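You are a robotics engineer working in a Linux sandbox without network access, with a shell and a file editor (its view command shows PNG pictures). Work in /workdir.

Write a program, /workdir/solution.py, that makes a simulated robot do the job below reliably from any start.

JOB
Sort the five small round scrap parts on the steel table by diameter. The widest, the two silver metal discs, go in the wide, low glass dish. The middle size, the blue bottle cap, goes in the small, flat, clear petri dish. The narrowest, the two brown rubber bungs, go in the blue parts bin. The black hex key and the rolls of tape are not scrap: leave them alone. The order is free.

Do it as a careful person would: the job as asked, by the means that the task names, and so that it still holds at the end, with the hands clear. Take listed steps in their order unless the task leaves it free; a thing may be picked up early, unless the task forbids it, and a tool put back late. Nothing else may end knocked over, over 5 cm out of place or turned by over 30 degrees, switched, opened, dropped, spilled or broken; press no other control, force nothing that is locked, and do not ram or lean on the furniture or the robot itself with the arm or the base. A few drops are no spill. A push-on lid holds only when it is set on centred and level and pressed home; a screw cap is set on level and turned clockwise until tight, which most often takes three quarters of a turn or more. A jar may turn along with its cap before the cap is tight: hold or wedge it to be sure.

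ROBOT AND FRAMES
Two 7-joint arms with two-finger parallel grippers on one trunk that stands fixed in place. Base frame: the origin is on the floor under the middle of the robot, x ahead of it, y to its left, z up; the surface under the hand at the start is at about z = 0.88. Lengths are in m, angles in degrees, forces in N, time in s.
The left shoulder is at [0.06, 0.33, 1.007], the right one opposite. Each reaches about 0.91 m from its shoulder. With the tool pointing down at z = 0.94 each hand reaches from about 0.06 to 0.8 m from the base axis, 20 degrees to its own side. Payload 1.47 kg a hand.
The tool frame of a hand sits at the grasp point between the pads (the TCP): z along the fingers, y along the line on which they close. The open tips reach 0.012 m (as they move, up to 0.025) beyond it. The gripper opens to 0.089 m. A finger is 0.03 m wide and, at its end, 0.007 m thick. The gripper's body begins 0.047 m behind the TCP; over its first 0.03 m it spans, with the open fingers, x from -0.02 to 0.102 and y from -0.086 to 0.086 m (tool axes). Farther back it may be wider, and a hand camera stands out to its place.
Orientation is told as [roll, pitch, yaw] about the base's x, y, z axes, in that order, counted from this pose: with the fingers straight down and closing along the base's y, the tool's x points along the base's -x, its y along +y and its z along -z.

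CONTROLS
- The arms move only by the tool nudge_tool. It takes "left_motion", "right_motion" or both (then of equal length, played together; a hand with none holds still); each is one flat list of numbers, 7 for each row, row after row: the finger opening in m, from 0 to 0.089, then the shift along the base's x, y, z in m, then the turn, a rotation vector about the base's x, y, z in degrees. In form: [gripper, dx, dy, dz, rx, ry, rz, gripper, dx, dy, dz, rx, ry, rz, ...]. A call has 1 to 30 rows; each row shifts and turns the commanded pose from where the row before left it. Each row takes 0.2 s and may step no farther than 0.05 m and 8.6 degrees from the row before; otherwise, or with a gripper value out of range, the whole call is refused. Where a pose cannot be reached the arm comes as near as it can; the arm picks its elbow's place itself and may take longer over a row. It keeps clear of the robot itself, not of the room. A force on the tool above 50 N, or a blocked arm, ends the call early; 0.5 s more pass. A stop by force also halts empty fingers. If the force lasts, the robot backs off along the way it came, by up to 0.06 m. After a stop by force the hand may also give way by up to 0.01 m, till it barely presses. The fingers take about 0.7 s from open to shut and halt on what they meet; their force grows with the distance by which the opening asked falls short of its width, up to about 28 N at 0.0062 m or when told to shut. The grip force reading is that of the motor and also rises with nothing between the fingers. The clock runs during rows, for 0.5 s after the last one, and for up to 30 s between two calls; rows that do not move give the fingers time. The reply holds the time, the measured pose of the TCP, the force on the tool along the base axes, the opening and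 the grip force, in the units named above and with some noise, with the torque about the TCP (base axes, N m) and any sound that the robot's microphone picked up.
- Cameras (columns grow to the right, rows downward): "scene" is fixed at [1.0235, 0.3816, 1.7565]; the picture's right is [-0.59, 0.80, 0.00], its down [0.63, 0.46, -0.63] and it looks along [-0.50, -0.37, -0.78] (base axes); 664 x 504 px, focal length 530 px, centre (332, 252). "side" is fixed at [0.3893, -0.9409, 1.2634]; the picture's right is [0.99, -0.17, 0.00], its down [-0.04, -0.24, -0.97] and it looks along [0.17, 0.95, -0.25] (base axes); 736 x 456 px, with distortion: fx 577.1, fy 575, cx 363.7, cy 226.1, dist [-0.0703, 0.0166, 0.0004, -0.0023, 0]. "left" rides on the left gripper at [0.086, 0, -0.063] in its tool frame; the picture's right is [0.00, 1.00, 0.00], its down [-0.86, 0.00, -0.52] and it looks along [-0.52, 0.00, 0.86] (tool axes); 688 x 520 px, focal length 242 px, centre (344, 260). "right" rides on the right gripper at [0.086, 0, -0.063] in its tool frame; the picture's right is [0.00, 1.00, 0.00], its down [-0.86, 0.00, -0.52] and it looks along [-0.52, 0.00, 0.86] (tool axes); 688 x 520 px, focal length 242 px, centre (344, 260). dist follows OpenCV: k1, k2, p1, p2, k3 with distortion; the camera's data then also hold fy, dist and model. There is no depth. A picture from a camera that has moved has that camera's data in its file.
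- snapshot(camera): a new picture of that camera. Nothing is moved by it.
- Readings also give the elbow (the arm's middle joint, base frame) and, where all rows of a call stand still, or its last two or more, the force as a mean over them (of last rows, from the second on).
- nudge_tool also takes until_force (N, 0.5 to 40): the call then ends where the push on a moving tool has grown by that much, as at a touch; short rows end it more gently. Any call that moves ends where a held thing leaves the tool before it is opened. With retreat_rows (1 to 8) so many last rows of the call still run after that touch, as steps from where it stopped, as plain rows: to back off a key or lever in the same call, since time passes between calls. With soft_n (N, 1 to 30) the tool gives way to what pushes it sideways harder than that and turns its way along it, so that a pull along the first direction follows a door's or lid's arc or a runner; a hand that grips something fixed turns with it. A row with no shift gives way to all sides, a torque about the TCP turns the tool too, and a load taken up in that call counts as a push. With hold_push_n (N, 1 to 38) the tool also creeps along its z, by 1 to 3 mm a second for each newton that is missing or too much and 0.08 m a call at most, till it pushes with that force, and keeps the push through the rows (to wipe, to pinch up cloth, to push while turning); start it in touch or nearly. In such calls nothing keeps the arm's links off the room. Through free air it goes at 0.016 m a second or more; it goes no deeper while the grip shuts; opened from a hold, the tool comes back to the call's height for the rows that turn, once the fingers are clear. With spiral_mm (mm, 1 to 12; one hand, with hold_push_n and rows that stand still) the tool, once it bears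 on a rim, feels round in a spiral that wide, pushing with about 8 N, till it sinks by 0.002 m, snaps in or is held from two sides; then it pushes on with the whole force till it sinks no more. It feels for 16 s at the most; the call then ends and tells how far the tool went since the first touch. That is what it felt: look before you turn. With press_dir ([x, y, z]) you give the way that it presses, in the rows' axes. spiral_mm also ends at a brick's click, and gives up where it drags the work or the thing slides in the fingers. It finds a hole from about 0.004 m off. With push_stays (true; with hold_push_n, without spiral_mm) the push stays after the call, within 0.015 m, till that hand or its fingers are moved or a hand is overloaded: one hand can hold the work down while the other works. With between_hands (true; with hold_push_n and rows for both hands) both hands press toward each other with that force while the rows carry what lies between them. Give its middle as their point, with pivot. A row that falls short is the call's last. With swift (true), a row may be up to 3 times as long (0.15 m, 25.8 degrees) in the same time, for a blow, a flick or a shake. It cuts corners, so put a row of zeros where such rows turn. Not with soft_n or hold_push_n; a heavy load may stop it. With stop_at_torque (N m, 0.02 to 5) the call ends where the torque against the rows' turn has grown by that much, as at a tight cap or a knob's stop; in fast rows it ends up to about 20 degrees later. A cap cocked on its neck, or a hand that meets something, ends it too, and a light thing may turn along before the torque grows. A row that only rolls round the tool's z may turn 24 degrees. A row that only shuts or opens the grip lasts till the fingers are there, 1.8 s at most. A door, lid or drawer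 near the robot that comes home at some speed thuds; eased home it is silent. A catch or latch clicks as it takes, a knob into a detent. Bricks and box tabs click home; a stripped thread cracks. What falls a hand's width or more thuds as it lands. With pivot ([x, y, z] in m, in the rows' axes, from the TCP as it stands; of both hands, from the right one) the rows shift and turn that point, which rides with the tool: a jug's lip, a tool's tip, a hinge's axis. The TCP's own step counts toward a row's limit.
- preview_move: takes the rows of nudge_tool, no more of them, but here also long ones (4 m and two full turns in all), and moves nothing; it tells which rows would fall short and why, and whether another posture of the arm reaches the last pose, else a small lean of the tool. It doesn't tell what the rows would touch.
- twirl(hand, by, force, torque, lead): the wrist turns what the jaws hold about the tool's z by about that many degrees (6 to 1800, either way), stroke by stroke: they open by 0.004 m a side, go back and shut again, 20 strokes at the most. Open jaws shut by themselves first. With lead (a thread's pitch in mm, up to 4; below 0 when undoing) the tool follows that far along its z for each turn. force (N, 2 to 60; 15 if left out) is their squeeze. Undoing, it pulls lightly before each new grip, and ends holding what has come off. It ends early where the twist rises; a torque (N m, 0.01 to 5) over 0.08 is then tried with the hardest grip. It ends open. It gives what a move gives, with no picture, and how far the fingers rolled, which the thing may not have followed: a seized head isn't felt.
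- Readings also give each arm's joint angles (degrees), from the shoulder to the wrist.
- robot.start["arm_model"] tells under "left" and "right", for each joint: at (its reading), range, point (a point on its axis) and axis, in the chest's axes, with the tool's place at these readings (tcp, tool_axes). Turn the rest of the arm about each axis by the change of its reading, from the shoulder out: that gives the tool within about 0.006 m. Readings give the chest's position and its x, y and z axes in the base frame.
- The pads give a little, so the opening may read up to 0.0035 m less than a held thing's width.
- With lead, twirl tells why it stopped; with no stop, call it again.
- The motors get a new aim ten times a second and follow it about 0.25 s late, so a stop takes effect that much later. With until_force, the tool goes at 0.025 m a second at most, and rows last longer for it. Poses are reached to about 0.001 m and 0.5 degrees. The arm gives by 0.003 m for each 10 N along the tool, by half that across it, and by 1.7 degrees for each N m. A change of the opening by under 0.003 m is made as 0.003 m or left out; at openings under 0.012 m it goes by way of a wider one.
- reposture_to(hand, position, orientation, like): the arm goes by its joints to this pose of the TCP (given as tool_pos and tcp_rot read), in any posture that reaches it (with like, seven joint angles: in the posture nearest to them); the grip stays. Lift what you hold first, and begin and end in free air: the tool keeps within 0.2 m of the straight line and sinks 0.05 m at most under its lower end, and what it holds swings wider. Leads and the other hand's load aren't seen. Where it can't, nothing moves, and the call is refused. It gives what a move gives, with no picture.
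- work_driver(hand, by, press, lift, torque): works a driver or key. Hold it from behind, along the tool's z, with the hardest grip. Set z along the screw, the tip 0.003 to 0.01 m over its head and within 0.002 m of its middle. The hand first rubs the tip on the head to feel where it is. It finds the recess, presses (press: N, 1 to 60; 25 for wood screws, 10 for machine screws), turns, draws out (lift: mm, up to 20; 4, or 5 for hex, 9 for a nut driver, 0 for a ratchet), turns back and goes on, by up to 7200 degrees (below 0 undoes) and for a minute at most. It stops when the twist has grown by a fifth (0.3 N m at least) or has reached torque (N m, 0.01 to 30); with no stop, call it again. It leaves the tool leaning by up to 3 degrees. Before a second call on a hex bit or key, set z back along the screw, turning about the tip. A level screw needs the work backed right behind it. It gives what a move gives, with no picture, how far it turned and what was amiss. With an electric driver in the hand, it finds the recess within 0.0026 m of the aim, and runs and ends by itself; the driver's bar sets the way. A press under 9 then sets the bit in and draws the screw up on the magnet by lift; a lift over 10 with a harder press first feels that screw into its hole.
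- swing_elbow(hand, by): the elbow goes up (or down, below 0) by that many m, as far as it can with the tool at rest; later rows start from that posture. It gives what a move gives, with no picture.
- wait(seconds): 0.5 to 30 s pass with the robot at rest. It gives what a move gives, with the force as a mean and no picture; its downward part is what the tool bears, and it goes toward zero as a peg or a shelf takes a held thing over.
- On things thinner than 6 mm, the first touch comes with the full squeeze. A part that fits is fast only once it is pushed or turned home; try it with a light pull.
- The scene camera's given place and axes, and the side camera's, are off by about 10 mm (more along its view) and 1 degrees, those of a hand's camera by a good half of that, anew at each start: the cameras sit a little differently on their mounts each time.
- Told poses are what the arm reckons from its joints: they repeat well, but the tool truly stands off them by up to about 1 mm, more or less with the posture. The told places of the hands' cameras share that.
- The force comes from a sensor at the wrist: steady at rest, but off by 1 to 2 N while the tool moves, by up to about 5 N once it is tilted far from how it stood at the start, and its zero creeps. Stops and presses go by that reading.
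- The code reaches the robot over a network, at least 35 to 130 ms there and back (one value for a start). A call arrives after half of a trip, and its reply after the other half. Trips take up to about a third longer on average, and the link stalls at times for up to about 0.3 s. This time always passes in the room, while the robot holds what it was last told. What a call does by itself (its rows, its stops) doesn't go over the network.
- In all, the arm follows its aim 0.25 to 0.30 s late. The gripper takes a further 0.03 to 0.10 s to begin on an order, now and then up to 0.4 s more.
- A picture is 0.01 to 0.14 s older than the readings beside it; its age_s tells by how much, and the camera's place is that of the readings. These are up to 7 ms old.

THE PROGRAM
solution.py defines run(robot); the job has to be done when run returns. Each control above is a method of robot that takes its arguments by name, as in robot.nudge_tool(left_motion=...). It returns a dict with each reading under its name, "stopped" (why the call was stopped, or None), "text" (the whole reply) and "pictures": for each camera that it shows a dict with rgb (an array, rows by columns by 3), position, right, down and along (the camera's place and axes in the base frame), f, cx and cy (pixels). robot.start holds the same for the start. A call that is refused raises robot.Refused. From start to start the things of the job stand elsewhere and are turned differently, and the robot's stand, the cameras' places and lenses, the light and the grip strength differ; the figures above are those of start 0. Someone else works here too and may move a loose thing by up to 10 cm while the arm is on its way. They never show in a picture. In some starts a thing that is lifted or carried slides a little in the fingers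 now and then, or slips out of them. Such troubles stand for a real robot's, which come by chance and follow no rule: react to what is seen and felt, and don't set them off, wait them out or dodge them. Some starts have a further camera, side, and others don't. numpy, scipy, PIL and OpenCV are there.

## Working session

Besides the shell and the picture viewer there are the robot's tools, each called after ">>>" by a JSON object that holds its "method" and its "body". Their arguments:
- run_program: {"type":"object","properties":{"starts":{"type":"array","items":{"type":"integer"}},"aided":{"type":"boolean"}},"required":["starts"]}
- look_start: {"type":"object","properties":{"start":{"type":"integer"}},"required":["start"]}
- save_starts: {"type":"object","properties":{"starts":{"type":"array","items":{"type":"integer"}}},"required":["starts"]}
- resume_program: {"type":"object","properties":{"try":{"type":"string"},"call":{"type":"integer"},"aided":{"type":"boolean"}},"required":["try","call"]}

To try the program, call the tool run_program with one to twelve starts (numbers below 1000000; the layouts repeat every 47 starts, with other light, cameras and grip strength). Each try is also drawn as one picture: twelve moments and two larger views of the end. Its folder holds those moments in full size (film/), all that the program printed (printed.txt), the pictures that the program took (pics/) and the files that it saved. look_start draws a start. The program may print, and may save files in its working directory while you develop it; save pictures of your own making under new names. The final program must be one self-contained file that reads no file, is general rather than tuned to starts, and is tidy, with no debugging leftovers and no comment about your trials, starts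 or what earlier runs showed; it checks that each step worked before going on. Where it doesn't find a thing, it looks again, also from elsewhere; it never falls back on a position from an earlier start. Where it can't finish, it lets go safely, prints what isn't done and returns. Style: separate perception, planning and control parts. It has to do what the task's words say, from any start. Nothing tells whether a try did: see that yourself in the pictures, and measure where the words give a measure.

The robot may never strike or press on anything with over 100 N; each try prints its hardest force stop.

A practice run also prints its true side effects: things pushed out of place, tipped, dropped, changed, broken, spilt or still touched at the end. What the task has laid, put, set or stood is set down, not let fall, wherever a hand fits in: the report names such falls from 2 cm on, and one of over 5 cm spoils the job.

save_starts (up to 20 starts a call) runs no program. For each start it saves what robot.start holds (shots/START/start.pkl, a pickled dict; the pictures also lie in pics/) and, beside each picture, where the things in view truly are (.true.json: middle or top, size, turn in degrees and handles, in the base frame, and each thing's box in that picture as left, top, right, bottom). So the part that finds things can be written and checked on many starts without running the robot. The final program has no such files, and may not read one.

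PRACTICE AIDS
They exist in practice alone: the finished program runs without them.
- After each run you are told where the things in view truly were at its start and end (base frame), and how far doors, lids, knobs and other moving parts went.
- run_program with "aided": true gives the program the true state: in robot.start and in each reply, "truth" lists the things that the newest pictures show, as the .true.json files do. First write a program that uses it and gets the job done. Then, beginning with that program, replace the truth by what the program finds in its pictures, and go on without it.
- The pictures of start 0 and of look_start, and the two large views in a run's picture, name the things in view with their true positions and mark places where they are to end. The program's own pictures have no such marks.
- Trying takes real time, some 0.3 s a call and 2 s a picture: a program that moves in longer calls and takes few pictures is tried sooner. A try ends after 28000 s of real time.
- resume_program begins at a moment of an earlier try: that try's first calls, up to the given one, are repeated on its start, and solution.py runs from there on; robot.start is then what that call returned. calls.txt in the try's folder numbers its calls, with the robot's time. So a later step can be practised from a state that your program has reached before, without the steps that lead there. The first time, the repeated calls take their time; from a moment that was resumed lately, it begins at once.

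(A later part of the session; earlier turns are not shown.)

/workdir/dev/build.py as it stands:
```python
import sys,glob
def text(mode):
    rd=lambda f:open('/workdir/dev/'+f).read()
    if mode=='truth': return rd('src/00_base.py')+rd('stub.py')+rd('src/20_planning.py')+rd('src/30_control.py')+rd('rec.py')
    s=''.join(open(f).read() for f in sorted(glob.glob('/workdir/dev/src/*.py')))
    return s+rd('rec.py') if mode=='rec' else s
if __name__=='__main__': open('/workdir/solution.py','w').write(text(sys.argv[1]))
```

```bash
cd /workdir/dev; python build.py rec; python -c "
import ast;ast.parse(open('/workdir/solution.py').read())"; cat src/10_perception.py
```

```text
# ======================================================================================
# Perception
# ======================================================================================

COLOUR = {"bung": "orange", "cap": "blue", "bin": "blue"}
# The circles of each round thing that show as edges, and how many samples each one gets.
EDGE_RINGS = {
    "bung": ((0.0196, 0.001, 24), (0.0143, 0.031, 20)),
    "cap": ((0.0238, 0.001, 24), (0.0233, 0.026, 24)),
    "disc": ((0.0277, 0.002, 28), (0.0238, 0.0075, 16), (0.0117, 0.0205, 8)),
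    "petri": ((0.0434, 0.013, 40), (0.0434, 0.001, 7)),
    "dish": ((0.0975, 0.0084, 40), (0.0994, 0.085, 40)),
}
SHAPE_ERROR = {"bung": 0.0005, "cap": 0.0005, "disc": 0.0007, "petri": 0.0008, "dish": 0.0015, "bin": 0.0015}
PASS = {"bung": 0.50, "cap": 0.52, "disc": 0.48, "petri": 0.33, "dish": 0.38, "bin": 0.54}   # a match that says nothing
WORKSPACE = np.array([[-0.16, -1.08], [1.2, 1.08]])
# How far a camera may be off its told place and aim, along and about its own axes.
HAND_CAMERA_ERROR = np.array([0.004, 0.004, 0.007, 0.35 * DEG, 0.35 * DEG, 0.35 * DEG])


def may_stand_at(xy, radius):
    """Whether a thing of this radius may stand at these places: about within reach, and neither in nor behind the robot."""
    behind = (xy[..., 0] < SHOULDER[0]) & (np.abs(xy[..., 1]) < SHOULDER[1] + 0.15)
    inside = np.all((xy > WORKSPACE[0]) & (xy < WORKSPACE[1]), -1)
    return inside & ~behind & (from_robot(xy) > 0.08 + radius) & (from_robot(xy) < 1.05)


def ramp(value, low, high):
    return np.clip((value - low) / (high - low), 0, 1)


def sample(image, pixels):
    """The image at pixels, given as their columns and their rows; zero outside of it."""
    columns, rows = (np.asarray(p, np.float32).reshape(-1, p.shape[-1]) for p in pixels)
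    values = [cv2.remap(image, columns[i:i + 30000], rows[i:i + 30000], cv2.INTER_LINEAR)
              for i in range(0, len(rows), 30000)]
    return np.concatenate(values).reshape(pixels[0].shape + image.shape[2:])


@dataclass(eq=False)
class Camera:
    """Where a picture was taken from. The rows of `axes` are its right, down and along."""
    name: str
    eye: np.ndarray
    axes: np.ndarray
    matrix: np.ndarray
    distortion: np.ndarray
    correction: np.ndarray = field(default_factory=lambda: np.zeros(6))

    @classmethod
    def of(cls, name, picture):
        matrix = np.array([[picture["f"], 0, picture["cx"] - 0.5],
                           [0, picture.get("fy", picture["f"]), picture["cy"] - 0.5], [0, 0, 1]])
        axes = Rotation.from_matrix([picture["right"], picture["down"], picture["along"]]).as_matrix()
        return cls(name, np.array(picture["position"]), axes, matrix, np.array(picture.get("dist", np.zeros(5))))

    def corrected(self, correction):
        """The camera with this small shift and turn, in its own frame, from its told place."""
        change = correction - self.correction
        return replace(self, eye=self.eye + change[:3] @ self.axes, correction=correction,
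                       axes=Rotation.from_rotvec(change[3:]).as_matrix() @ self.axes)

    def project(self, points, offsets=None):
        """The columns and rows of points, or of all the offsets from each point."""
        local = (self.axes @ (points - self.eye).T).astype(np.float32)
        if offsets is not None:
            local = local[..., None] + (self.axes @ offsets.T).astype(np.float32)[:, None]
        x, y = local[:2] / np.maximum(local[2], 1e-3)
        if self.distortion.any():
            k1, k2, p1, p2, k3 = self.distortion.tolist()
            square = np.minimum(x * x + y * y, 1.5)
            scale = 1 + square * (k1 + square * (k2 + square * k3)) + 2 * p1 * y + 2 * p2 * x
            x, y = x * scale + p2 * square, y * scale + p1 * square
        (fx, _, cx), (_, fy, cy), _ = self.matrix.tolist()
        return fx * x + cx, fy * y + cy

    def rays(self, pixels):
        """Unit directions through pixels."""
        flat = cv2.undistortPoints(np.stack(pixels, -1).reshape(-1, 1, 2), self.matrix, self.distortion)[:, 0]
        rays = np.column_stack([flat, np.ones(len(flat))]) @ self.axes
        return (rays / np.linalg.norm(rays, axis=1, keepdims=True)).reshape(pixels[0].shape + (3,))

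    def on_level(self, rays, level):
        """Where rays meet a level plane; those that don't end far away."""
        return self.eye[:2] + rays[..., :2] * ((level - self.eye[2]) / np.minimum(rays[..., 2:], -1e-3))

    def pixel_size(self, point):
        return np.linalg.norm(point - self.eye) / self.matrix[0, 0]


def edge_field(image):
    """Each pixel's edge as a vector at twice the angle of its normal, about 1 long where it is clear."""
    image = cv2.GaussianBlur(image, (0, 0), 0.6)
    gx, gy = (cv2.Scharr(image, cv2.CV_32F, *order, scale=1 / 32) for order in ((1, 0), (0, 1)))
    channels = np.ones((1, 3), np.float32)
    xx, yy, xy = (cv2.GaussianBlur(cv2.transform(product, channels), (0, 0), 0.8)
                  for product in (gx * gx, gy * gy, gx * gy))
    energy = xx + yy
    grain = np.exp(cv2.GaussianBlur(np.log(energy + 0.1), (0, 0), 8))
    scale = np.sqrt(energy * cv2.GaussianBlur(energy, (0, 0), 2.5)) + 1.5 * grain
    return np.dstack([(xx - yy) / scale, 2 * xy / scale])


def bin_edges():
    """The bin's edges in its own frame, as short strokes."""
    (w, l), h, post = BIN_HALF - 0.001, BIN_HEIGHT, BIN_HALF[0] - BIN_POST
    half = [((w, -l, h), (w, l, h)), ((w, l, h), (0, l, h)), ((w, -l, 0), (w, l, 0)), ((w, l, 0), (0, l, 0)),
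            ((w, -l, 0), (0, -l, 0)), ((w, l, 0), (w, l, h)), ((w, -l, 0), (w, -l, h)),
            ((post, -l, BIN_LIP), (0, -l, BIN_LIP)), ((post, -l, BIN_LIP), (post, -l, h))]
    lines = [np.linspace(a, b, int(np.linalg.norm(np.subtract(a, b)) / 0.016) + 2) for a, b in half]
    strokes = np.concatenate([np.stack([line[:-1], line[1:]], 1) for line in lines])
    return np.concatenate([strokes, strokes * [-1, 1, 1]])


def outline(thing, eye=None):
    """A thing's edges as short strokes from its centre; of solid parts only those that face the eye."""
    if thing.kind == "bin":
        return (bin_edges() - BIN_HEIGHT / 2 * UP) @ rotation_z(thing.yaw).T
    frame = Rotation.from_euler("ZY", [thing.yaw, thing.tilt]).as_matrix()
    middle, strokes = height_of(thing.kind) / 2, []
    for radius, height, count in EDGE_RINGS[thing.kind]:
        angles = 2 * np.pi * np.arange(count)[:, None] / count + [-0.04, 0.04]
        strokes.append(np.stack([radius * np.cos(angles), radius * np.sin(angles),
                                 np.full(angles.shape, height - middle)], -1))
    if thing.kind in COLOUR and eye is not None:
        (foot, _), (top, height) = RINGS[thing.kind]
        x, y, z = (eye - thing.centre) @ frame
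        girth = foot + (top - foot) * (z + middle) / height
        strokes = [ring[(end * z > middle) | (ring[:, 0, :2] @ (x, y) > girth * np.hypot(*ring[0, 0, :2]))]
                   for ring, end in zip(strokes, (-1, 1))]
        if np.hypot(x, y) > abs(girth):
            for angle in np.arctan2(y, x) + np.arccos(girth / np.hypot(x, y)) * np.array([-1, 1]):
                way = np.array([np.cos(angle), np.sin(angle), 0])
                line = np.linspace(foot * way - middle * UP, top * way + middle * UP, 6)
                strokes.append(np.stack([line[:-1], line[1:]], 1))
    return np.concatenate(strokes) @ frame.T


@dataclass(eq=False)
class Sighting:
    """A thing as it fits one picture: how well it matches, and the share of it that shows."""
    camera: Camera
    thing: Thing
    match: float = 0.0
    share: float = 1.0
    shaded: bool = False   # then a poor match says next to nothing

    @property
    def closeness(self):
        return ramp(self.camera.pixel_size(self.thing.centre), 0.002, 0.001) * (self.camera.name in SIDES)

    @property
    def weight(self):
        """How much the sighting tells: most when the thing is seen whole, from above and from near by."""
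        ray = self.camera.eye - self.thing.centre
        steepness = ramp(ray[2] / np.linalg.norm(ray), 0.1, 0.6)
        wholeness = ramp(self.share, 0.25, 0.65 if self.thing.kind in WALL else 0.85)
        return wholeness * steepness * (1 + 1.5 * self.closeness)

    @property
    def evidence(self):
        """What speaks for the thing's being there (below zero: against)."""
        excess = self.match - PASS[self.thing.kind] + 0.05 * self.closeness
        return self.weight * (max(excess + 0.1, -0.03) if self.shaded else max(excess, -0.3))

    @property
    def error(self):
        return (0.4 * self.camera.pixel_size(self.thing.centre) + SHAPE_ERROR[self.thing.kind]) / max(self.share, 0.1)

    def equations(self):
        """A, B and c, such that A @ correction + B @ xy - c is the sighting's miss in standard deviations."""
        local = self.camera.axes @ (self.thing.centre - self.camera.eye)
        across = np.linalg.svd(local[None])[2][1:] / self.error
        by_camera, by_place = np.hstack([-across, np.cross(local, across)]), across @ self.camera.axes[:, :2]
        return by_camera, by_place, by_camera @ self.camera.correction + by_place @ self.thing.xy


def white_of(rgb):
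    """The camera's colour cast, given that most of the room is grey."""
    pixels = rgb.reshape(-1, 3)[::7].astype(np.float32)
    pixels = pixels[(pixels.mean(1) > 0.5 * pixels.mean()) & (pixels.max(1) < 245)]
    return np.median(pixels / pixels.mean(1, keepdims=True), axis=0)


class View:
    """One picture, made ready for finding things in it."""

    def __init__(self, camera, rgb, white, body):
        self.camera = camera
        self.open = self.beside(body, rgb.shape[:2])
        image = rgb.astype(np.float32) / white
        self.edges = [edge_field(image) * self.open[..., None], edge_field(cv2.pyrDown(image))]
        self.smooth = cv2.GaussianBlur(image, (0, 0), 0.8)
        red, green, blue = channels = cv2.split(self.smooth)
        self.brightness = np.max(channels, 0) + 25
        bluish, reddish = (blue - np.maximum(red, green)) / self.brightness, (red - np.maximum(blue, green)) / self.brightness
        self.colours = {"blue": ramp(bluish, 0.06, 0.15)}
        # In the shadow of the bin a bung shows only as a dark, warm patch among the blue.
        shadow = ramp(cv2.blur(self.colours["blue"], (81, 81)), 0.3, 0.5) * ramp(self.brightness, 110, 85)
        self.colours["orange"] = np.maximum(ramp(reddish, 0.10, 0.20), shadow * ramp(reddish, -0.03, 0.04))
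        self.chroma = np.ptp(channels, axis=0) / self.brightness
        self.tinted = np.maximum(ramp(self.chroma, 0.18, 0.28), self.colours["blue"])
        self.glare = ramp(cv2.GaussianBlur(rgb.max(2), (0, 0), 0.8).astype(np.float32), 235, 250)

    def pixel_grid(self, step, shape=None):
        rows, columns = (np.arange((step - 1) / 2, size, step) for size in shape or self.open.shape)
        return np.meshgrid(columns, rows)

    def beside(self, body, shape):
        """The mask of the pixels that the robot's own body leaves open."""
        offsets = body[:, :3] - self.camera.eye
        distances = np.linalg.norm(offsets, axis=1)
        sines = (body[:, 3] + 0.002) / distances + 0.015
        ahead = (sines < 0.7) & (offsets @ self.camera.axes[2] > 0)
        cosines = self.camera.rays(self.pixel_grid(4, shape)) @ (offsets / distances[:, None])[ahead].T
        free = (cosines < np.sqrt(1 - sines[ahead] ** 2)).all(-1)
        return cv2.resize(free.astype(np.float32), shape[::-1])

    def sees(self, points, blockers):
        """Which points are in the picture and hidden neither by the robot nor by the blockers."""
        seen = sample(self.open, self.camera.project(points)) > 0.9
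        rays = self.camera.eye - points[seen]
        distances = np.linalg.norm(rays, axis=1, keepdims=True)
        lengths = np.arange(0.012, np.clip(distances.min(initial=1) - 0.03, 0.02, 0.45), 0.0025)
        way = points[seen, None] + (rays / distances)[:, None] * lengths[:, None]
        seen[seen] = ~np.any([blocker.contains(way).any(1) for blocker in blockers], axis=0)
        return seen

    def edge_match(self, kind, centres, strokes, coarse=False):
        """How well the picture's edges run along the strokes, drawn round each of the centres."""
        (x0, y0), (x1, y1) = (self.camera.project(centres, strokes[:, end]) for end in (0, 1))
        scale, dx, dy = 0.25 if coarse else 0.5, x1 - x0, y1 - y0
        edges = sample(self.edges[coarse], (scale * (x0 + x1), scale * (y0 + y1)))
        along = edges[..., 0] * (dy * dy - dx * dx) - 2 * edges[..., 1] * dx * dy
        if kind == "petri":   # its rim is a line with the same table on both sides, unlike the outline of a solid
            inner, outer = (sample(self.smooth, self.camera.project(centres, size * strokes.mean(1))) for size in (0.85, 1.2))
            along *= 0.3 + 0.7 * ramp(np.max(np.abs(inner - outer) / (inner + outer + 50), axis=-1), 0.08, 0.03)
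        return np.mean(along / (dx * dx + dy * dy + 1e-6), 1)

    def colour_match(self, kind, centres, points):
        """How well the colours suit a thing whose outline has these points round each of the centres."""
        def ring(scale):
            return self.camera.project(centres, scale * points)

        def share(image, pixels):
            seen = sample(self.open, pixels)
            return np.sum(sample(image, pixels) * seen, 1) / (np.sum(seen, 1) + 0.03 * seen.shape[1])

        if kind == "bin":
            return ramp(share(self.colours["blue"], ring(0.6)), 0.25, 0.6)
        if kind in COLOUR:
            colour, around = self.colours[COLOUR[kind]], ring(2.0)
            washed_out = 0.75 * ramp(share(self.glare, around), 0.3, 0.7)
            inside = np.maximum(ramp(share(colour, ring(0.6)), 0.25, 0.6), washed_out)
            return inside * ramp(share(colour, around), 0.8, 0.45)
        if kind == "disc":
            rim = points[np.linalg.norm(points, axis=1) > 0.0245]
            around = share(self.tinted, self.camera.project(centres, 1.3 * rim)) if len(rim) else 1.0
            return ramp(share(self.tinted, ring(0.6)), 0.9, 0.65) * ramp(around, 0.6, 0.35)
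        return ramp(np.maximum(share(self.tinted, ring(0.85)), share(self.tinted, ring(1.2))), 0.7, 0.4)

    def fit(self, thing, reach, blockers):
        """The thing where it matches best within reach. From near by, a large one may look a little off its size."""
        thing, step, radius = replace(thing), self.camera.pixel_size(thing.centre), radius_of(thing.kind)
        coarse, scale = bool(step < SHAPE_ERROR[thing.kind]), 1.0
        step *= 1 + coarse
        turning = thing.kind == "bin" or 0 < thing.tilt < np.pi
        stages = (max(step, reach / 18), reach, 0.025), (step / 2, 2 * step, 0.012), (step / 6, step / 2, 0.005)
        for step, reach, growth in stages:
            strokes = outline(thing, self.camera.eye)
            seen = self.sees(thing.centre + strokes.mean(1), blockers + [thing] * (thing.kind == "bin"))
< truncated lines 274-394 >
...oat32), np.ones((size // 2 | 1,) * 2))
        chroma = cv2.dilate(np.maximum(view.chroma, 0.25 * view.colours["blue"]), np.ones((3, 3)))
        filled = usable * ((chroma > 0.21).astype(np.float32) - (chroma < 0.13))
        table = np.insert(self.cells.reshape(-1, 2), 2, TABLE, 1)
        space = sample(filled, view.camera.project(table, np.outer(self.levels, UP)))
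        flat = sample((usable & (filled < 1)) * (2 * dark - 1), view.camera.project(table, 0.004 * UP[None]))
        return np.hstack([space, flat]).round().astype(np.int8).reshape(*self.cells.shape[:2], -1)

    def update(self, views, things):
        for view in views:
            standpoint = (view.camera.name, *np.round(view.camera.eye / 0.1) * (view.camera.name in SIDES))
            vote = self.vote(view, things)
            self.votes[standpoint] = np.where(vote, vote, self.votes.get(standpoint, vote))
        votes = np.array(list(self.votes.values()))
        ayes, noes = np.sum(votes > 0, 0), np.sum(votes < 0, 0)
        filled = (ayes >= 3 + 4 * noes) | ((ayes >= 2) & (noes == 0) & (len(votes) < 5))
        labels = ndimage.label(ndimage.binary_opening(filled[..., :-1], np.ones((2, 2, 1))))[0]
        heights = np.max(((labels > 0) & (np.bincount(labels.ravel()) > 40)[labels]) * (self.levels + 0.008), axis=2)
        heights = np.maximum(heights, ndimage.grey_closing((heights + self.HEADROOM) * (heights > 0.15), 15))
        flat = (ayes >= 2 + noes)[..., -1]
        broad = ndimage.binary_opening(ndimage.binary_closing(flat, np.ones((3, 3))), np.ones((5, 5)))
        self.heights = np.max([heights, 0.024 * broad, 0.006 * flat], axis=0).astype(np.float32)
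        for thing in things:
            self.heights[thing.footprint_distance(self.cells) < 0.008] = 0
        self.measure()

    def measure(self):
        heights = ndimage.grey_erosion(self.heights, 2 * self.shrinkage + 1)
        free = heights[..., None] <= np.arange(self.LEVELS) * self.CELL
        self.distances = (ndimage.distance_transform_edt(free) - 0.5).astype(np.float32) * self.CELL

    def shrink(self, cells):
        """The map errs on the large side; this takes so many cells off all round for the distances."""
        if cells != self.shrinkage:
            self.shrinkage = cells
            self.measure()

    def distance(self, points):
        return ndimage.map_coordinates(self.distances, ((points - self.origin) / self.CELL).T, order=1, mode="nearest")

    def height_at(self, xy):
        cells = np.clip((xy - self.origin[:2]) / self.CELL + 0.5, 0, np.subtract(self.heights.shape, 1)).astype(int)
        return self.heights[cells[..., 0], cells[..., 1]]

    def contains(self, points):
        return points[..., 2] - TABLE < self.height_at(points[..., :2]) - 0.01


@dataclass(eq=False)
class Claim:
    """The idea that a thing is at some place, with what each picture says to it."""
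    thing: Thing
    sightings: list
    prior: float

    @property
    def evidence(self):
        return sum(sighting.evidence for sighting in self.sightings)

    @property
    def belief(self):
        return self.prior + self.evidence

    @property
    def doubtful(self):
        weight = sum(sighting.weight for sighting in self.sightings)
        return weight > 0.3 and self.evidence < 0.15 * weight

    @property
    def support(self):
        return [sighting for sighting in self.sightings if sighting.evidence > 0.04 * sighting.weight > 0.01]

    def clashes(self, other):
        """Whether both would stand in the same place, or rest on the same spot of a picture."""
        if (self.thing.kind in HOME) != (other.thing.kind in HOME):
            return False
        pairs = [(a.thing, b.thing) for a in self.support for b in other.support if a.camera is b.camera]
        limit = 0.6 * (radius_of(self.thing.kind) + radius_of(other.thing.kind))
        return any(np.linalg.norm(a.xy - b.xy) < limit for a, b in pairs + [(self.thing, other.thing)])


def poses_of(kind):
    """The (yaw, tilt) poses in which a thing may rest, as far as they look different."""
    if kind == "bin":
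        return [(yaw, 0.0) for yaw in np.arange(0, np.pi, 8 * DEG)]
    return [(yaw, tilt) for tilt in REST_TILTS.get(kind, (0.0,))
            for yaw in (np.arange(0, np.pi if kind == "cap" else 2 * np.pi, 30 * DEG) if 0 < tilt < np.pi else (0.0,))]


class World:
    """What is known of the things on the table."""

    def __init__(self, pictures):
        self.whites = {name: white_of(picture["rgb"]) for name, picture in pictures.items()}
        self.calibration = Calibration(list(pictures))
        self.clutter = Clutter()
        self.tracks = {}      # each known thing, with its sightings since it last moved
        self.trust = {}       # in each known thing's being where it is
        self.held = []        # the kinds of the parts in the hands
        self.touched = set()  # the kinds of the parts that the fingers have been at, and may have tipped over
        self.dismissed = []   # things that a close look didn't bear out
        self.lost = []        # things as they were when last seen or felt
        self.visited = []     # places where things have surely been
        self.facing = 0.0     # what speaks for the bin's low front being at the end where it is taken to be
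        self.bin_origin = None   # the bin as it stood before it was first slid

    @property
    def things(self):
        return list(self.tracks)

    def of_kind(self, kind):
        return [thing for thing in self.tracks if thing.kind == kind]

    def missing(self, kinds):
        return [kind for kind in kinds if len(self.of_kind(kind)) + self.held.count(kind) < COUNT[kind]]

    def at_home(self, part):
        return any(container.inset(part.xy) > 0 for container in self.of_kind(HOME[part.kind]))

    def bin_displaced(self):
        return any(self.bin_origin and not box.near(self.bin_origin, 0.025, 12 * DEG) for box in self.of_kind("bin"))

    def area(self):
        """Points on the table, spanning the part of it where the job stands."""
        places = np.array(self.visited or [WORKSPACE.mean(0)])
        return (places[:, None] + 0.02 * np.array([(1, 0), (0, 1), (-1, 0), (0, -1)])).reshape(-1, 2)

    def middle(self):
        return np.append((self.area().min(0) + self.area().max(0)) / 2, TABLE)

    def places_to_search(self, kinds):
        """Where missing things may be: where they were lost, in the containers, and then all round."""
        grid = self.middle()[:2] + 0.22 * np.array(list(itertools.product(range(-2, 3), repeat=2)))
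        gaps = cKDTree(self.area()).query(grid)[0]
        places = [thing.xy for thing in self.lost[::-1] if thing.kind in kinds]
        places += [thing.xy for thing in self.things if thing.kind in WALL and set(kinds) & set(HOME)]
        places += [grid[i] for i in np.argsort(gaps) if gaps[i] < 0.22 and may_stand_at(grid[i], 0.12)]
        chosen = []
        for xy in places:
            if all(np.linalg.norm(xy - other) > 0.1 for other in chosen):
                chosen.append(xy)
        return chosen

    def expect(self, thing):
        """Takes a thing to be at its place, to be borne out by the next pictures."""
        self.tracks[thing], self.trust[thing] = [], 0.3
        self.calibration.tracks.append(self.tracks[thing])

    def expect_moved(self, box, shift, turn):
        self.bin_origin = self.bin_origin or replace(box)
        for part in box.contents(self.things):
            part.xy, part.yaw = box.xy + shift + rotation_z(turn)[:2, :2] @ (part.xy - box.xy), part.yaw + turn
            self.expect(part)
        box.xy, box.yaw = box.xy + shift, box.yaw + turn
        self.expect(box)

    def forget(self, thing):
        self.lost.append(replace(thing))
        self.tracks.pop(thing, None)

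    def dismiss(self, thing):
        self.dismissed.append(replace(thing))
        self.forget(thing)

    def observe(self, pictures, body, held):
        """Brings everything up to date with new pictures, and returns the things that they confirm."""
        self.held = held
        views = [View(self.calibration.corrected(Camera.of(name, picture)), picture["rgb"], self.whites[name], body)
                 for name, picture in pictures.items()]
        for _ in range(1 if self.tracks else 2):
            confirmed = self.adopt(self.choose(self.claims(views), len(views) > 1))
            for view in views:
                view.camera = self.calibration.corrected(view.camera)
        for box in self.of_kind("bin"):
            self.check_facing(views, box)
        if len(views) > 1 and self.tracks:
            self.clutter.update(views, self.things)
        return confirmed

    def check_facing(self, views, box):
        """Reverses the bin if the pictures so far, all in all, put its low front at the other end."""
        fronts, backs = (self.claim(views, replace(box, yaw=box.yaw + turn), 0.0).sightings for turn in (0.0, np.pi))
        self.facing += sum(min(a.weight, b.weight) * (a.match - b.match) for a, b in zip(fronts, backs))
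        if self.facing < 0:
            for thing in filter(None, (box, self.bin_origin)):
                thing.yaw += np.pi
        self.facing = min(abs(self.facing), 1.0)

    def sight(self, view, thing, reach):
        boxes = self.of_kind("bin") if thing.kind != "bin" else []
        # A part that isn't known yet may have been mapped as clutter, and must not hide itself.
        mapped = thing.kind in HOME and 0.01 < self.clutter.height_at(thing.xy) < 0.08
        sighting = view.fit(thing, reach, boxes if mapped else boxes + [self.clutter])
        sighting.shaded = thing in self.tracks and any(box.inset(thing.xy) > 0 for box in boxes)
        return sighting

    def claim(self, views, thing, prior):
        reaches = [min(0.008 + 2 * self.calibration.doubt(view.camera, thing), 0.06) for view in views]
        return Claim(thing, [self.sight(view, thing, reach) for view, reach in zip(views, reaches)], prior)

    def claims(self, views):
        """Checks the known things, and searches the pictures for those that are missing or in doubt."""
        claims = [self.claim(views, thing, self.trust[thing]) for thing in self.things]
        for kind in COUNT:
            doubted = [claim.thing for claim in claims if claim.thing.kind == kind and claim.doubtful]
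            anywhere = len(views) > 1 or self.missing([kind])
            upright_only = kind == "disc" and not (self.tracks and (doubted or self.missing([kind])))
            for view in views if anywhere or doubted else ():
                for thing in view.scan(kind, poses_of(kind)[:1 if upright_only else None], COUNT[kind] + 2):
                    if anywhere or any(np.linalg.norm(thing.xy - other.xy) < 0.17 for other in doubted):
                        claims += self.new_claims(views, view, thing, claims)
        return claims

    def new_claims(self, views, view, thing, claims):
        """Claims for a thing that one view suggests, unless it fits badly or is claimed already."""
        if thing.kind in HOME and any(box.kind in WALL and box.inset(thing.xy) > 0 for box in self.things):
            thing.floor += FLOOR
        new = []
        for variant in self.variants(thing):
            sighting = self.sight(view, variant, 0.035 if thing.kind == "bin" else 0.008)
            known = [other for claim in claims for other in claim.sightings if other.camera is view.camera]
            if sighting.evidence > 0 and not any(sighting.thing.resembles(other.thing) for other in known):
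                new.append(self.claim(views, sighting.thing, -self.unlikeliness(sighting.thing)))
        return new

    def variants(self, thing):
        """The poses that a suggested thing may truly have. A known bin keeps its front toward the same side."""
        if thing.kind != "bin":
            return [thing] + [replace(thing, yaw=0.0, tilt=0.0)] * bool(thing.tilt)
        known = [box for box in self.lost + self.things if box.kind == "bin"][-1:]
        return [replace(thing, yaw=yaw) for yaw in (thing.yaw, thing.yaw + np.pi)
                if all(np.cos(yaw - box.yaw) > 0 for box in known)]

    def unlikeliness(self, thing):
        """How much evidence it takes to believe in a thing at a new place."""
        refuted = sum(other.kind == thing.kind and np.linalg.norm(other.xy - thing.xy) < 0.02 for other in self.dismissed)
        out_of_the_way = not 0.2 < from_robot(thing.xy) < 0.92
        tipped = bool(thing.tilt) * (0.15 if thing.kind in self.touched else 0.4)
        return 0.15 * (1 + out_of_the_way) + tipped + 0.4 * refuted

    def choose(self, claims, overview):
        """The most credible claims that can hold together. One picture alone drops no thing without a substitute."""
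        chosen = []
        for claim in sorted(claims, key=lambda claim: -claim.belief):
            kind = claim.thing.kind
            room = COUNT[kind] - self.held.count(kind) - sum(other.thing.kind == kind for other in chosen)
            credible = claim.belief > 0 or (claim.thing in self.tracks and not overview)
            if credible and room > 0 and not any(claim.clashes(other) for other in chosen):
                chosen.append(claim)
        return chosen

    def adopt(self, claims):
        """Makes the claims the known things, and returns those that are confirmed."""
        gone = [thing for thing in self.things if all(claim.thing is not thing for claim in claims)]
        for thing in gone:
            self.forget(thing)
        for claim in claims:
            if claim.thing not in self.tracks:
                former = min((thing for thing in gone if thing.kind == claim.thing.kind),
                             key=lambda thing: np.linalg.norm(thing.xy - claim.thing.xy), default=None)
                if former:
                    gone.remove(former)
                    vars(former).update(vars(claim.thing))
                    claim.thing = former
                self.expect(claim.thing)
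            best_look = max(claim.prior, claim.evidence - 0.15)   # seeing the same again adds nothing
            self.trust[claim.thing] = np.clip(min(claim.belief, best_look), 0.1, 0.6)
        confirmed = [claim for claim in claims if claim.evidence > 0.08 and claim.support]
        errors = [0.002 if self.tracks[claim.thing] else 0.02 for claim in confirmed]
        for claim in confirmed:
            self.tracks[claim.thing] += claim.support
        self.calibration.adjust()
        for claim, error in zip(confirmed, errors):
            thing = claim.thing
            thing.xy = self.calibration.locate(claim.support, thing.xy, error)
            thing.yaw += np.average([0.0] + [wrap(sighting.thing.yaw - thing.yaw) for sighting in claim.support],
                                    weights=[error ** -2] + [sighting.error ** -2 for sighting in claim.support])
            if claim.evidence > 0.4:
                self.visited.append(thing.xy)
        return [claim.thing for claim in confirmed]
```

>>> {"method": "run_program", "body": {"starts": [51,79,69,47,54,55,58,59,61,68,98,126], "aided": true}}

```text
start 51: the program ran to its end; ended at 276 s after 141 calls; force stops 0; side effects: none; picture: runs/016_start51/film.png
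truly, at the start (base frame, m): blank flange middle [0.65, 0.297, 0.89], turned -45.0 degrees; crystallising dish middle [0.491, 0.18, 0.922], turned -45.0 degrees; blank flange middle [0.665, 0.17, 0.89], turned -45.0 degrees; cap middle [0.453, -0.014, 0.893], turned -45.0 degrees; petri dish middle [0.482, -0.116, 0.887], turned 34.0 degrees; rubber bung middle [0.556, 0.045, 0.895], turned -24.0 degrees; parts bin middle [0.835, 0.025, 0.942], turned -10.0 degrees; rubber bung middle [0.628, -0.169, 0.895], turned -38.0 degrees; lab wipes box middle [0.474, 0.469, 1.051], turned -56.0 degrees
truly, at the end (base frame, m): blank flange middle [0.48, 0.224, 0.894], turned -95.0 degrees; crystallising dish middle [0.491, 0.18, 0.922], turned -45.0 degrees; blank flange middle [0.511, 0.159, 0.894], turned -50.0 degrees; cap middle [0.482, -0.116, 0.897], turned -57.0 degrees; petri dish middle [0.483, -0.115, 0.887], turned 33.0 degrees; rubber bung middle [0.872, 0.045, 0.899], turned -59.0 degrees; parts bin middle [0.832, 0.022, 0.942], turned -11.0 degrees; rubber bung middle [0.834, -0.001, 0.899], turned -66.0 degrees; lab wipes box middle [0.474, 0.469, 1.051], turned -56.0 degrees; grey spray bottle trigger middle [0.552, 0.62, 1.135], turned to -0.0 degrees (shut 0.0, open 20.0)
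truly, parts that move: grey spray bottle trigger turns from 0 (shut) to 20 (open) degrees: -0 at the start, -0 to -0 on the way, -0 at the end
Trouble: the fingers closed to 0 mm on the bung.
All five parts are sorted.
calls 141 t 276 cpu 63 take 6 slide_bin 2 recover 1 swing 1

start 79: the program ran to its end; ended at 309 s after 155 calls; force stops 0; side effects: none; picture: runs/016_start79/film.png
truly, at the start (base frame, m): blank flange middle [0.65, 0.227, 0.89], turned -45.0 degrees; crystallising dish middle [0.491, 0.109, 0.922], turned -45.0 degrees; blank flange middle [0.734, 0.142, 0.89], turned -157.0 degrees; cap middle [0.453, -0.085, 0.893], turned -45.0 degrees; petri dish middle [0.482, -0.199, 0.887], turned 106.0 degrees; rubber bung middle [0.371, 0.036, 0.895], turned 28.0 degrees; parts bin middle [0.859, -0.046, 0.942], turned 16.0 degrees; rubber bung middle [0.743, -0.176, 0.895], turned 103.0 degrees; lab wipes box middle [0.474, 0.398, 1.051], turned -56.0 degrees
truly, at the end (base frame, m): blank flange middle [0.486, 0.156, 0.894], turned -95.0 degrees; crystallising dish middle [0.491, 0.109, 0.922], turned -45.0 degrees; blank flange middle [0.514, 0.087, 0.894], turned -163.0 degrees; cap middle [0.483, -0.198, 0.897], turned -60.0 degrees; petri dish middle [0.483, -0.199, 0.887], turned 106.0 degrees; rubber bung middle [0.897, -0.072, 0.899], turned 23.0 degrees; parts bin middle [0.859, -0.049, 0.942], turned 16.0 degrees; rubber bung middle [0.826, -0.064, 0.899], turned 92.0 degrees; grey spray bottle trigger middle [0.552, 0.549, 1.135], turned to -0.0 degrees (shut 0.0, open 20.0); lab wipes box middle [0.474, 0.398, 1.051], turned -56.0 degrees
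truly, parts that move: grey spray bottle trigger turns from 0 (shut) to 20 (open) degrees: -0 at the start, -0 to -0 on the way, -0 at the end
Trouble: the fingers closed to 0 mm on the disc.
All five parts are sorted.
calls 155 t 309 cpu 60 take 6 slide_bin 2 recover 1 swing 6

start 69: the program ran to its end; ended at 237 s after 121 calls; force stops 0; side effects: none; picture: runs/016_start69/film.png
truly, at the start (base frame, m): blank flange middle [0.651, 0.368, 0.89], turned -45.0 degrees; crystallising dish middle [0.446, 0.251, 0.922], turned 138.0 degrees; blank flange middle [0.709, 0.054, 0.89], turned 147.0 degrees; cap middle [0.453, 0.057, 0.893], turned -45.0 degrees; petri dish middle [0.512, -0.137, 0.887], turned 0.0 degrees; rubber bung middle [0.436, -0.033, 0.895], turned 158.0 degrees; parts bin middle [0.928, 0.144, 0.942], turned -78.0 degrees; rubber bung middle [0.525, -0.364, 0.895], turned -37.0 degrees
truly, at the end (base frame, m): blank flange middle [0.423, 0.271, 0.894], turned -56.0 degrees; crystallising dish middle [0.446, 0.251, 0.922], turned 139.0 degrees; blank flange middle [0.454, 0.212, 0.894], turned 113.0 degrees; cap middle [0.512, -0.138, 0.897], turned -56.0 degrees; petri dish middle [0.512, -0.137, 0.887], turned 0.0 degrees; rubber bung middle [0.952, 0.107, 0.899], turned 133.0 degrees; parts bin middle [0.925, 0.139, 0.942], turned -79.0 degrees; rubber bung middle [0.87, 0.125, 0.899], turned -10.0 degrees; yellow spray bottle trigger middle [0.673, -0.576, 1.185], turned to -0.0 degrees (shut 0.0, open 20.0); lab wipes box middle [0.475, 0.539, 1.051], turned -56.0 degrees
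truly, parts that move: yellow spray bottle trigger turns from 0 (shut) to 20 (open) degrees: -0 at the start, -0 to -0 on the way, -0 at the end; grey spray bottle trigger turns from 0 (shut) to 20 (open) degrees: -0 at the start, -0 to -0 on the way, -0 at the end
All five parts are sorted.
calls 121 t 236 cpu 48 take 5 slide_bin 2 swing 1

start 47: the program ran to its end; ended at 243 s after 131 calls; force stops 0; side effects: none; picture: runs/016_start47/film.png
truly, at the start (base frame, m): blank flange middle [0.65, 0.297, 0.89], turned -45.0 degrees; crystallising dish middle [0.491, 0.18, 0.922], turned -45.0 degrees; blank flange middle [0.656, -0.037, 0.89], turned -118.0 degrees; cap middle [0.453, -0.014, 0.893], turned -45.0 degrees; petri dish middle [0.477, -0.147, 0.887], turned -99.0 degrees; rubber bung middle [0.552, 0.0, 0.895], turned -45.0 degrees; parts bin middle [0.833, 0.044, 0.942], turned 35.0 degrees; rubber bung middle [0.505, -0.321, 0.895], turned -32.0 degrees; lab wipes box middle [0.474, 0.469, 1.051], turned -56.0 degrees
truly, at the end (base frame, m): blank flange middle [0.466, 0.198, 0.894], turned -46.0 degrees; crystallising dish middle [0.491, 0.18, 0.922], turned -45.0 degrees; blank flange middle [0.501, 0.136, 0.894], turned -140.0 degrees; cap middle [0.479, -0.147, 0.897], turned -61.0 degrees; petri dish middle [0.477, -0.147, 0.887], turned -99.0 degrees; rubber bung middle [0.84, -0.024, 0.899], turned -163.0 degrees; parts bin middle [0.831, 0.046, 0.942], turned 35.0 degrees; rubber bung middle [0.863, 0.029, 0.899], turned 27.0 degrees; lab wipes box middle [0.474, 0.469, 1.051], turned -56.0 degrees; grey spray bottle trigger middle [0.552, 0.62, 1.135], turned to -0.0 degrees (shut 0.0, open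 20.0); yellow spray bottle trigger middle [0.673, -0.647, 1.185], turned to -0.0 degrees (shut 0.0, open 20.0)
truly, parts that move: grey spray bottle trigger turns from 0 (shut) to 20 (open) degrees: -0 at the start, -0 to -0 on the way, -0 at the end; yellow spray bottle trigger turns from 0 (shut) to 20 (open) degrees: -0 at the start, -0 to -0 on the way, -0 at the end
All five parts are sorted.
calls 131 t 242 cpu 52 take 5 slide_bin 2 swing 3

start 54: the program ran to its end; ended at 192 s after 97 calls; force stops 0; side effects: none; picture: runs/016_start54/film.png
truly, at the start (base frame, m): blank flange middle [0.65, 0.227, 0.89], turned -45.0 degrees; crystallising dish middle [0.491, 0.109, 0.922], turned -45.0 degrees; blank flange middle [0.659, 0.054, 0.89], turned 25.0 degrees; cap middle [0.453, -0.085, 0.893], turned -45.0 degrees; petri dish middle [0.482, -0.208, 0.887], turned 48.0 degrees; rubber bung middle [0.523, -0.052, 0.895], turned -118.0 degrees; parts bin middle [0.851, 0.026, 0.942], turned -34.0 degrees; rubber bung middle [0.597, -0.222, 0.895], turned -152.0 degrees; lab wipes box middle [0.474, 0.398, 1.051], turned -56.0 degrees
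truly, at the end (base frame, m): blank flange middle [0.454, 0.1, 0.894], turned -50.0 degrees; crystallising dish middle [0.491, 0.109, 0.922], turned -45.0 degrees; blank flange middle [0.509, 0.142, 0.894], turned 81.0 degrees; cap middle [0.483, -0.208, 0.897], turned -50.0 degrees; petri dish middle [0.482, -0.209, 0.887], turned 48.0 degrees; rubber bung middle [0.816, -0.033, 0.901], turned -19.0 degrees; parts bin middle [0.851, 0.026, 0.942], turned -34.0 degrees; rubber bung middle [0.853, -0.008, 0.899], turned 171.0 degrees; grey spray bottle trigger middle [0.552, 0.549, 1.135], turned to -0.0 degrees (shut 0.0, open 20.0); lab wipes box middle [0.474, 0.398, 1.051], turned -56.0 degrees
truly, parts that move: grey spray bottle trigger turns from 0 (shut) to 20 (open) degrees: -0 at the start, -0 to -0 on the way, -0 at the end
All five parts are sorted.
calls 97 t 191 cpu 37 take 5 swing 2

start 55: the program ran to its end; ended at 261 s after 137 calls; force stops 0; side effects: none; picture: runs/016_start55/film.png
truly, at the start (base frame, m): blank flange middle [0.651, 0.297, 0.89], turned -45.0 degrees; crystallising dish middle [0.491, 0.18, 0.922], turned -45.0 degrees; blank flange middle [0.694, 0.197, 0.89], turned 15.0 degrees; cap middle [0.453, -0.014, 0.893], turned -45.0 degrees; petri dish middle [0.525, -0.101, 0.887], turned -115.0 degrees; rubber bung middle [0.585, -0.023, 0.895], turned 0.0 degrees; parts bin middle [0.875, 0.013, 0.942], turned -160.0 degrees; rubber bung middle [0.459, -0.247, 0.895], turned 82.0 degrees
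truly, at the end (base frame, m): blank flange middle [0.487, 0.219, 0.894], turned -101.0 degrees; crystallising dish middle [0.491, 0.18, 0.922], turned -45.0 degrees; blank flange middle [0.514, 0.154, 0.894], turned 2.0 degrees; cap middle [0.527, -0.102, 0.897], turned -46.0 degrees; petri dish middle [0.526, -0.101, 0.887], turned -115.0 degrees; rubber bung middle [0.887, 0.033, 0.899], turned 23.0 degrees; parts bin middle [0.873, 0.015, 0.942], turned -159.0 degrees; rubber bung middle [0.862, -0.039, 0.899], turned -20.0 degrees; lab wipes box middle [0.475, 0.468, 1.051], turned -56.0 degrees; grey spray bottle trigger middle [0.553, 0.62, 1.135], turned to -0.0 degrees (shut 0.0, open 20.0); yellow spray bottle trigger middle [0.673, -0.647, 1.185], turned to -0.0 degrees (shut 0.0, open 20.0)
truly, parts that move: grey spray bottle trigger turns from 0 (shut) to 20 (open) degrees: -0 at the start, -0 to -0 on the way, -0 at the end; yellow spray bottle trigger turns from 0 (shut) to 20 (open) degrees: -0 at the start, -0 to -0 on the way, -0 at the end
All five parts are sorted.
calls 137 t 261 cpu 50 take 5 slide_bin 2 swing 4

start 58: the program ran to its end; ended at 339 s after 179 calls; force stops 0; side effects: none; picture: runs/016_start58/film.png
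truly, at the start (base frame, m): blank flange middle [0.686, 0.191, 0.89], turned -45.0 degrees; crystallising dish middle [0.483, 0.09, 0.922], turned -141.0 degrees; blank flange middle [0.692, -0.14, 0.89], turned -43.0 degrees; cap middle [0.488, -0.12, 0.893], turned -45.0 degrees; petri dish middle [0.557, -0.414, 0.887], turned -121.0 degrees; rubber bung middle [0.607, -0.095, 0.895], turned 102.0 degrees; parts bin middle [0.825, -0.073, 0.942], turned 39.0 degrees; rubber bung middle [0.657, -0.508, 0.895], turned 12.0 degrees; grey spray bottle trigger middle [0.588, 0.514, 1.135], turned to -0.0 degrees (shut 0.0, open 20.0); grey spray bottle middle [0.571, 0.537, 1.035], turned -55.0 degrees; lab wipes box middle [0.51, 0.363, 1.051], turned -56.0 degrees; large glass jar middle [0.546, 0.749, 0.885], turned -45.0 degrees
truly, at the end (base frame, m): blank flange middle [0.472, 0.122, 0.894], turned -63.0 degrees; crystallising dish middle [0.483, 0.09, 0.922], turned -141.0 degrees; blank flange middle [0.486, 0.048, 0.894], turned -102.0 degrees; cap middle [0.558, -0.413, 0.897], turned -85.0 degrees; petri dish middle [0.557, -0.414, 0.887], turned -121.0 degrees; rubber bung middle [0.834, -0.131, 0.899], turned -12.0 degrees; parts bin middle [0.821, -0.072, 0.942], turned 40.0 degrees; rubber bung middle [0.841, -0.06, 0.899], turned -116.0 degrees; grey spray bottle trigger middle [0.588, 0.514, 1.135], turned to -0.0 degrees (shut 0.0, open 20.0); lab wipes box middle [0.51, 0.363, 1.051], turned -56.0 degrees
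truly, parts that move: grey spray bottle trigger turns from 0 (shut) to 20 (open) degrees: -0 at the start, -0 to -0 on the way, -0 at the end; yellow spray bottle trigger turns from 0 (shut) to 20 (open) degrees: -0 at the start, -0 to -0 on the way, -0 at the end
Trouble: the disc slipped out of the fingers.
Trouble: the fingers closed to 0 mm on the bung.
All five parts are sorted.
calls 179 t 339 cpu 71 take 7 slide_bin 2 recover 2 swing 6

start 59: the program ran to its end; ended at 211 s after 115 calls; force stops 0; side effects: none; picture: runs/016_start59/film.png
truly, at the start (base frame, m): blank flange middle [0.651, 0.226, 0.89], turned -45.0 degrees; crystallising dish middle [0.431, 0.136, 0.922], turned -142.0 degrees; blank flange middle [0.891, 0.177, 0.89], turned 65.0 degrees; cap middle [0.453, -0.085, 0.893], turned -45.0 degrees; petri dish middle [0.472, -0.219, 0.887], turned -37.0 degrees; rubber bung middle [0.622, -0.134, 0.895], turned 146.0 degrees; parts bin middle [0.878, -0.103, 0.942], turned -34.0 degrees; rubber bung middle [0.726, -0.197, 0.895], turned -17.0 degrees; lab wipes box middle [0.475, 0.398, 1.051], turned -56.0 degrees
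truly, at the end (base frame, m): blank flange middle [0.428, 0.184, 0.894], turned -67.0 degrees; crystallising dish middle [0.431, 0.136, 0.922], turned -143.0 degrees; blank flange middle [0.479, 0.127, 0.894], turned 59.0 degrees; cap middle [0.473, -0.22, 0.897], turned -47.0 degrees; petri dish middle [0.472, -0.219, 0.887], turned -37.0 degrees; rubber bung middle [0.891, -0.143, 0.899], turned 124.0 degrees; parts bin middle [0.878, -0.103, 0.942], turned -34.0 degrees; rubber bung middle [0.795, -0.135, 0.901], turned -127.0 degrees; grey spray bottle trigger middle [0.553, 0.549, 1.135], turned to -0.0 degrees (shut 0.0, open 20.0); lab wipes box middle [0.475, 0.398, 1.051], turned -56.0 degrees
truly, parts that move: grey spray bottle trigger turns from 0 (shut) to 20 (open) degrees: -0 at the start, -0 to -0 on the way, -0 at the end
All five parts are sorted.
calls 115 t 210 cpu 39 take 5 look_closely 1 swing 5

start 61: the program ran to its end; ended at 239 s after 132 calls; force stops 0; side effects: none; picture: runs/016_start61/film.png
truly, at the start (base frame, m): blank flange middle [0.651, 0.226, 0.89], turned -45.0 degrees; crystallising dish middle [0.491, 0.109, 0.922], turned -45.0 degrees; blank flange middle [0.764, 0.109, 0.89], turned 29.0 degrees; cap middle [0.453, -0.085, 0.893], turned -45.0 degrees; petri dish middle [0.556, -0.184, 0.887], turned 28.0 degrees; rubber bung middle [0.404, -0.033, 0.895], turned 121.0 degrees; parts bin middle [0.858, -0.078, 0.942], turned 12.0 degrees; rubber bung middle [0.612, -0.273, 0.895], turned -83.0 degrees; lab wipes box middle [0.475, 0.398, 1.051], turned -56.0 degrees
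truly, at the end (base frame, m): blank flange middle [0.464, 0.13, 0.894], turned -63.0 degrees; crystallising dish middle [0.491, 0.109, 0.922], turned -45.0 degrees; blank flange middle [0.505, 0.061, 0.894], turned -33.0 degrees; cap middle [0.557, -0.185, 0.897], turned -43.0 degrees; petri dish middle [0.556, -0.184, 0.887], turned 28.0 degrees; rubber bung middle [0.89, -0.131, 0.899], turned 94.0 degrees; parts bin middle [0.858, -0.078, 0.942], turned 12.0 degrees; rubber bung middle [0.884, -0.089, 0.899], turned -70.0 degrees; grey spray bottle trigger middle [0.553, 0.549, 1.135], turned to -0.0 degrees (shut 0.0, open 20.0); lab wipes box middle [0.475, 0.398, 1.051], turned -56.0 degrees
truly, parts that move: grey spray bottle trigger turns from 0 (shut) to 20 (open) degrees: -0 at the start, -0 to -0 on the way, -0 at the end; yellow spray bottle trigger turns from 0 (shut) to 20 (open) degrees: -0 at the start, -0 to -0 on the way, -0 at the end
Trouble: the disc slipped out of the fingers.
Trouble: the disc slipped out of the fingers.
All five parts are sorted.
calls 132 t 238 cpu 50 take 7 look_closely 1 recover 2 swing 3

start 68: the program ran to its end; ended at 254 s after 129 calls; force stops 0; side effects: none; picture: runs/016_start68/film.png
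truly, at the start (base frame, m): blank flange middle [0.615, 0.262, 0.89], turned -45.0 degrees; crystallising dish middle [0.428, 0.158, 0.922], turned 134.0 degrees; blank flange middle [0.768, 0.1, 0.89], turned -110.0 degrees; cap middle [0.417, -0.049, 0.893], turned -45.0 degrees; petri dish middle [0.575, -0.1, 0.887], turned 23.0 degrees; rubber bung middle [0.494, -0.023, 0.895], turned 51.0 degrees; parts bin middle [0.89, -0.051, 0.942], turned 143.0 degrees; rubber bung middle [0.506, -0.301, 0.895], turned -39.0 degrees; lab wipes box middle [0.439, 0.433, 1.051], turned -56.0 degrees
truly, at the end (base frame, m): blank flange middle [0.44, 0.193, 0.894], turned -121.0 degrees; crystallising dish middle [0.428, 0.158, 0.922], turned 134.0 degrees; blank flange middle [0.436, 0.119, 0.894], turned -152.0 degrees; cap middle [0.577, -0.1, 0.897], turned -59.0 degrees; petri dish middle [0.575, -0.1, 0.887], turned 23.0 degrees; rubber bung middle [0.899, -0.007, 0.899], turned 127.0 degrees; parts bin middle [0.887, -0.054, 0.942], turned 142.0 degrees; rubber bung middle [0.946, -0.049, 0.899], turned -107.0 degrees; grey spray bottle trigger middle [0.517, 0.584, 1.135], turned to -0.0 degrees (shut 0.0, open 20.0); lab wipes box middle [0.439, 0.433, 1.051], turned -56.0 degrees
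truly, parts that move: grey spray bottle trigger turns from 0 (shut) to 20 (open) degrees: -0 at the start, -0 to -0 on the way, -0 at the end; yellow spray bottle trigger turns from 0 (shut) to 20 (open) degrees: -0 at the start, -0 to -0 on the way, -0 at the end
All five parts are sorted.
calls 129 t 253 cpu 51 take 5 slide_bin 2 swing 1

start 98: the program ran to its end; ended at 247 s after 131 calls; force stops 0; side effects: none; picture: runs/016_start98/film.png
truly, at the start (base frame, m): blank flange middle [0.651, 0.297, 0.89], turned -45.0 degrees; crystallising dish middle [0.491, 0.18, 0.922], turned -45.0 degrees; blank flange middle [0.665, 0.17, 0.89], turned -45.0 degrees; cap middle [0.453, -0.014, 0.893], turned -45.0 degrees; petri dish middle [0.482, -0.116, 0.887], turned 34.0 degrees; rubber bung middle [0.556, 0.045, 0.895], turned -24.0 degrees; parts bin middle [0.835, 0.025, 0.942], turned -10.0 degrees; rubber bung middle [0.628, -0.17, 0.895], turned -38.0 degrees; lab wipes box middle [0.475, 0.468, 1.051], turned -56.0 degrees
truly, at the end (base frame, m): blank flange middle [0.498, 0.141, 0.894], turned -102.0 degrees; crystallising dish middle [0.491, 0.18, 0.922], turned -45.0 degrees; blank flange middle [0.476, 0.206, 0.894], turned -59.0 degrees; cap middle [0.485, -0.116, 0.897], turned -62.0 degrees; petri dish middle [0.483, -0.116, 0.887], turned 33.0 degrees; rubber bung middle [0.815, 0.007, 0.899], turned -31.0 degrees; parts bin middle [0.834, 0.021, 0.942], turned -11.0 degrees; rubber bung middle [0.861, -0.011, 0.899], turned -37.0 degrees; lab wipes box middle [0.475, 0.468, 1.051], turned -56.0 degrees; grey spray bottle trigger middle [0.553, 0.62, 1.135], turned to -0.0 degrees (shut 0.0, open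 20.0); yellow spray bottle trigger middle [0.673, -0.647, 1.185], turned to -0.0 degrees (shut 0.0, open 20.0)
truly, parts that move: grey spray bottle trigger turns from 0 (shut) to 20 (open) degrees: -0 at the start, -0 to -0 on the way, -0 at the end; yellow spray bottle trigger turns from 0 (shut) to 20 (open) degrees: -0 at the start, -0 to -0 on the way, -0 at the end
All five parts are sorted.
calls 131 t 246 cpu 48 take 5 slide_bin 2 swing 2

start 126: the program ran to its end; ended at 283 s after 146 calls; force stops 0; side effects: none; picture: runs/016_start126/film.png
truly, at the start (base frame, m): blank flange middle [0.651, 0.226, 0.89], turned -45.0 degrees; crystallising dish middle [0.491, 0.109, 0.922], turned -45.0 degrees; blank flange middle [0.734, 0.141, 0.89], turned -157.0 degrees; cap middle [0.453, -0.085, 0.893], turned -45.0 degrees; petri dish middle [0.482, -0.199, 0.887], turned 106.0 degrees; rubber bung middle [0.371, 0.036, 0.895], turned 28.0 degrees; parts bin middle [0.859, -0.046, 0.942], turned 16.0 degrees; rubber bung middle [0.742, -0.177, 0.895], turned 103.0 degrees; lab wipes box middle [0.475, 0.398, 1.051], turned -56.0 degrees
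truly, at the end (base frame, m): blank flange middle [0.484, 0.153, 0.894], turned -92.0 degrees; crystallising dish middle [0.491, 0.109, 0.922], turned -45.0 degrees; blank flange middle [0.516, 0.081, 0.894], turned -175.0 degrees; cap middle [0.484, -0.2, 0.897], turned -49.0 degrees; petri dish middle [0.482, -0.199, 0.887], turned 106.0 degrees; rubber bung middle [0.901, -0.075, 0.899], turned 15.0 degrees; parts bin middle [0.86, -0.052, 0.942], turned 15.0 degrees; rubber bung middle [0.872, -0.129, 0.899], turned -9.0 degrees; grey spray bottle trigger middle [0.553, 0.549, 1.135], turned to -0.0 degrees (shut 0.0, open 20.0); lab wipes box middle [0.475, 0.398, 1.051], turned -56.0 degrees
truly, parts that move: grey spray bottle trigger turns from 0 (shut) to 20 (open) degrees: -0 at the start, -0 to -0 on the way, -0 at the end
All five parts are sorted.
calls 146 t 283 cpu 53 take 5 slide_bin 2 swing 7
```

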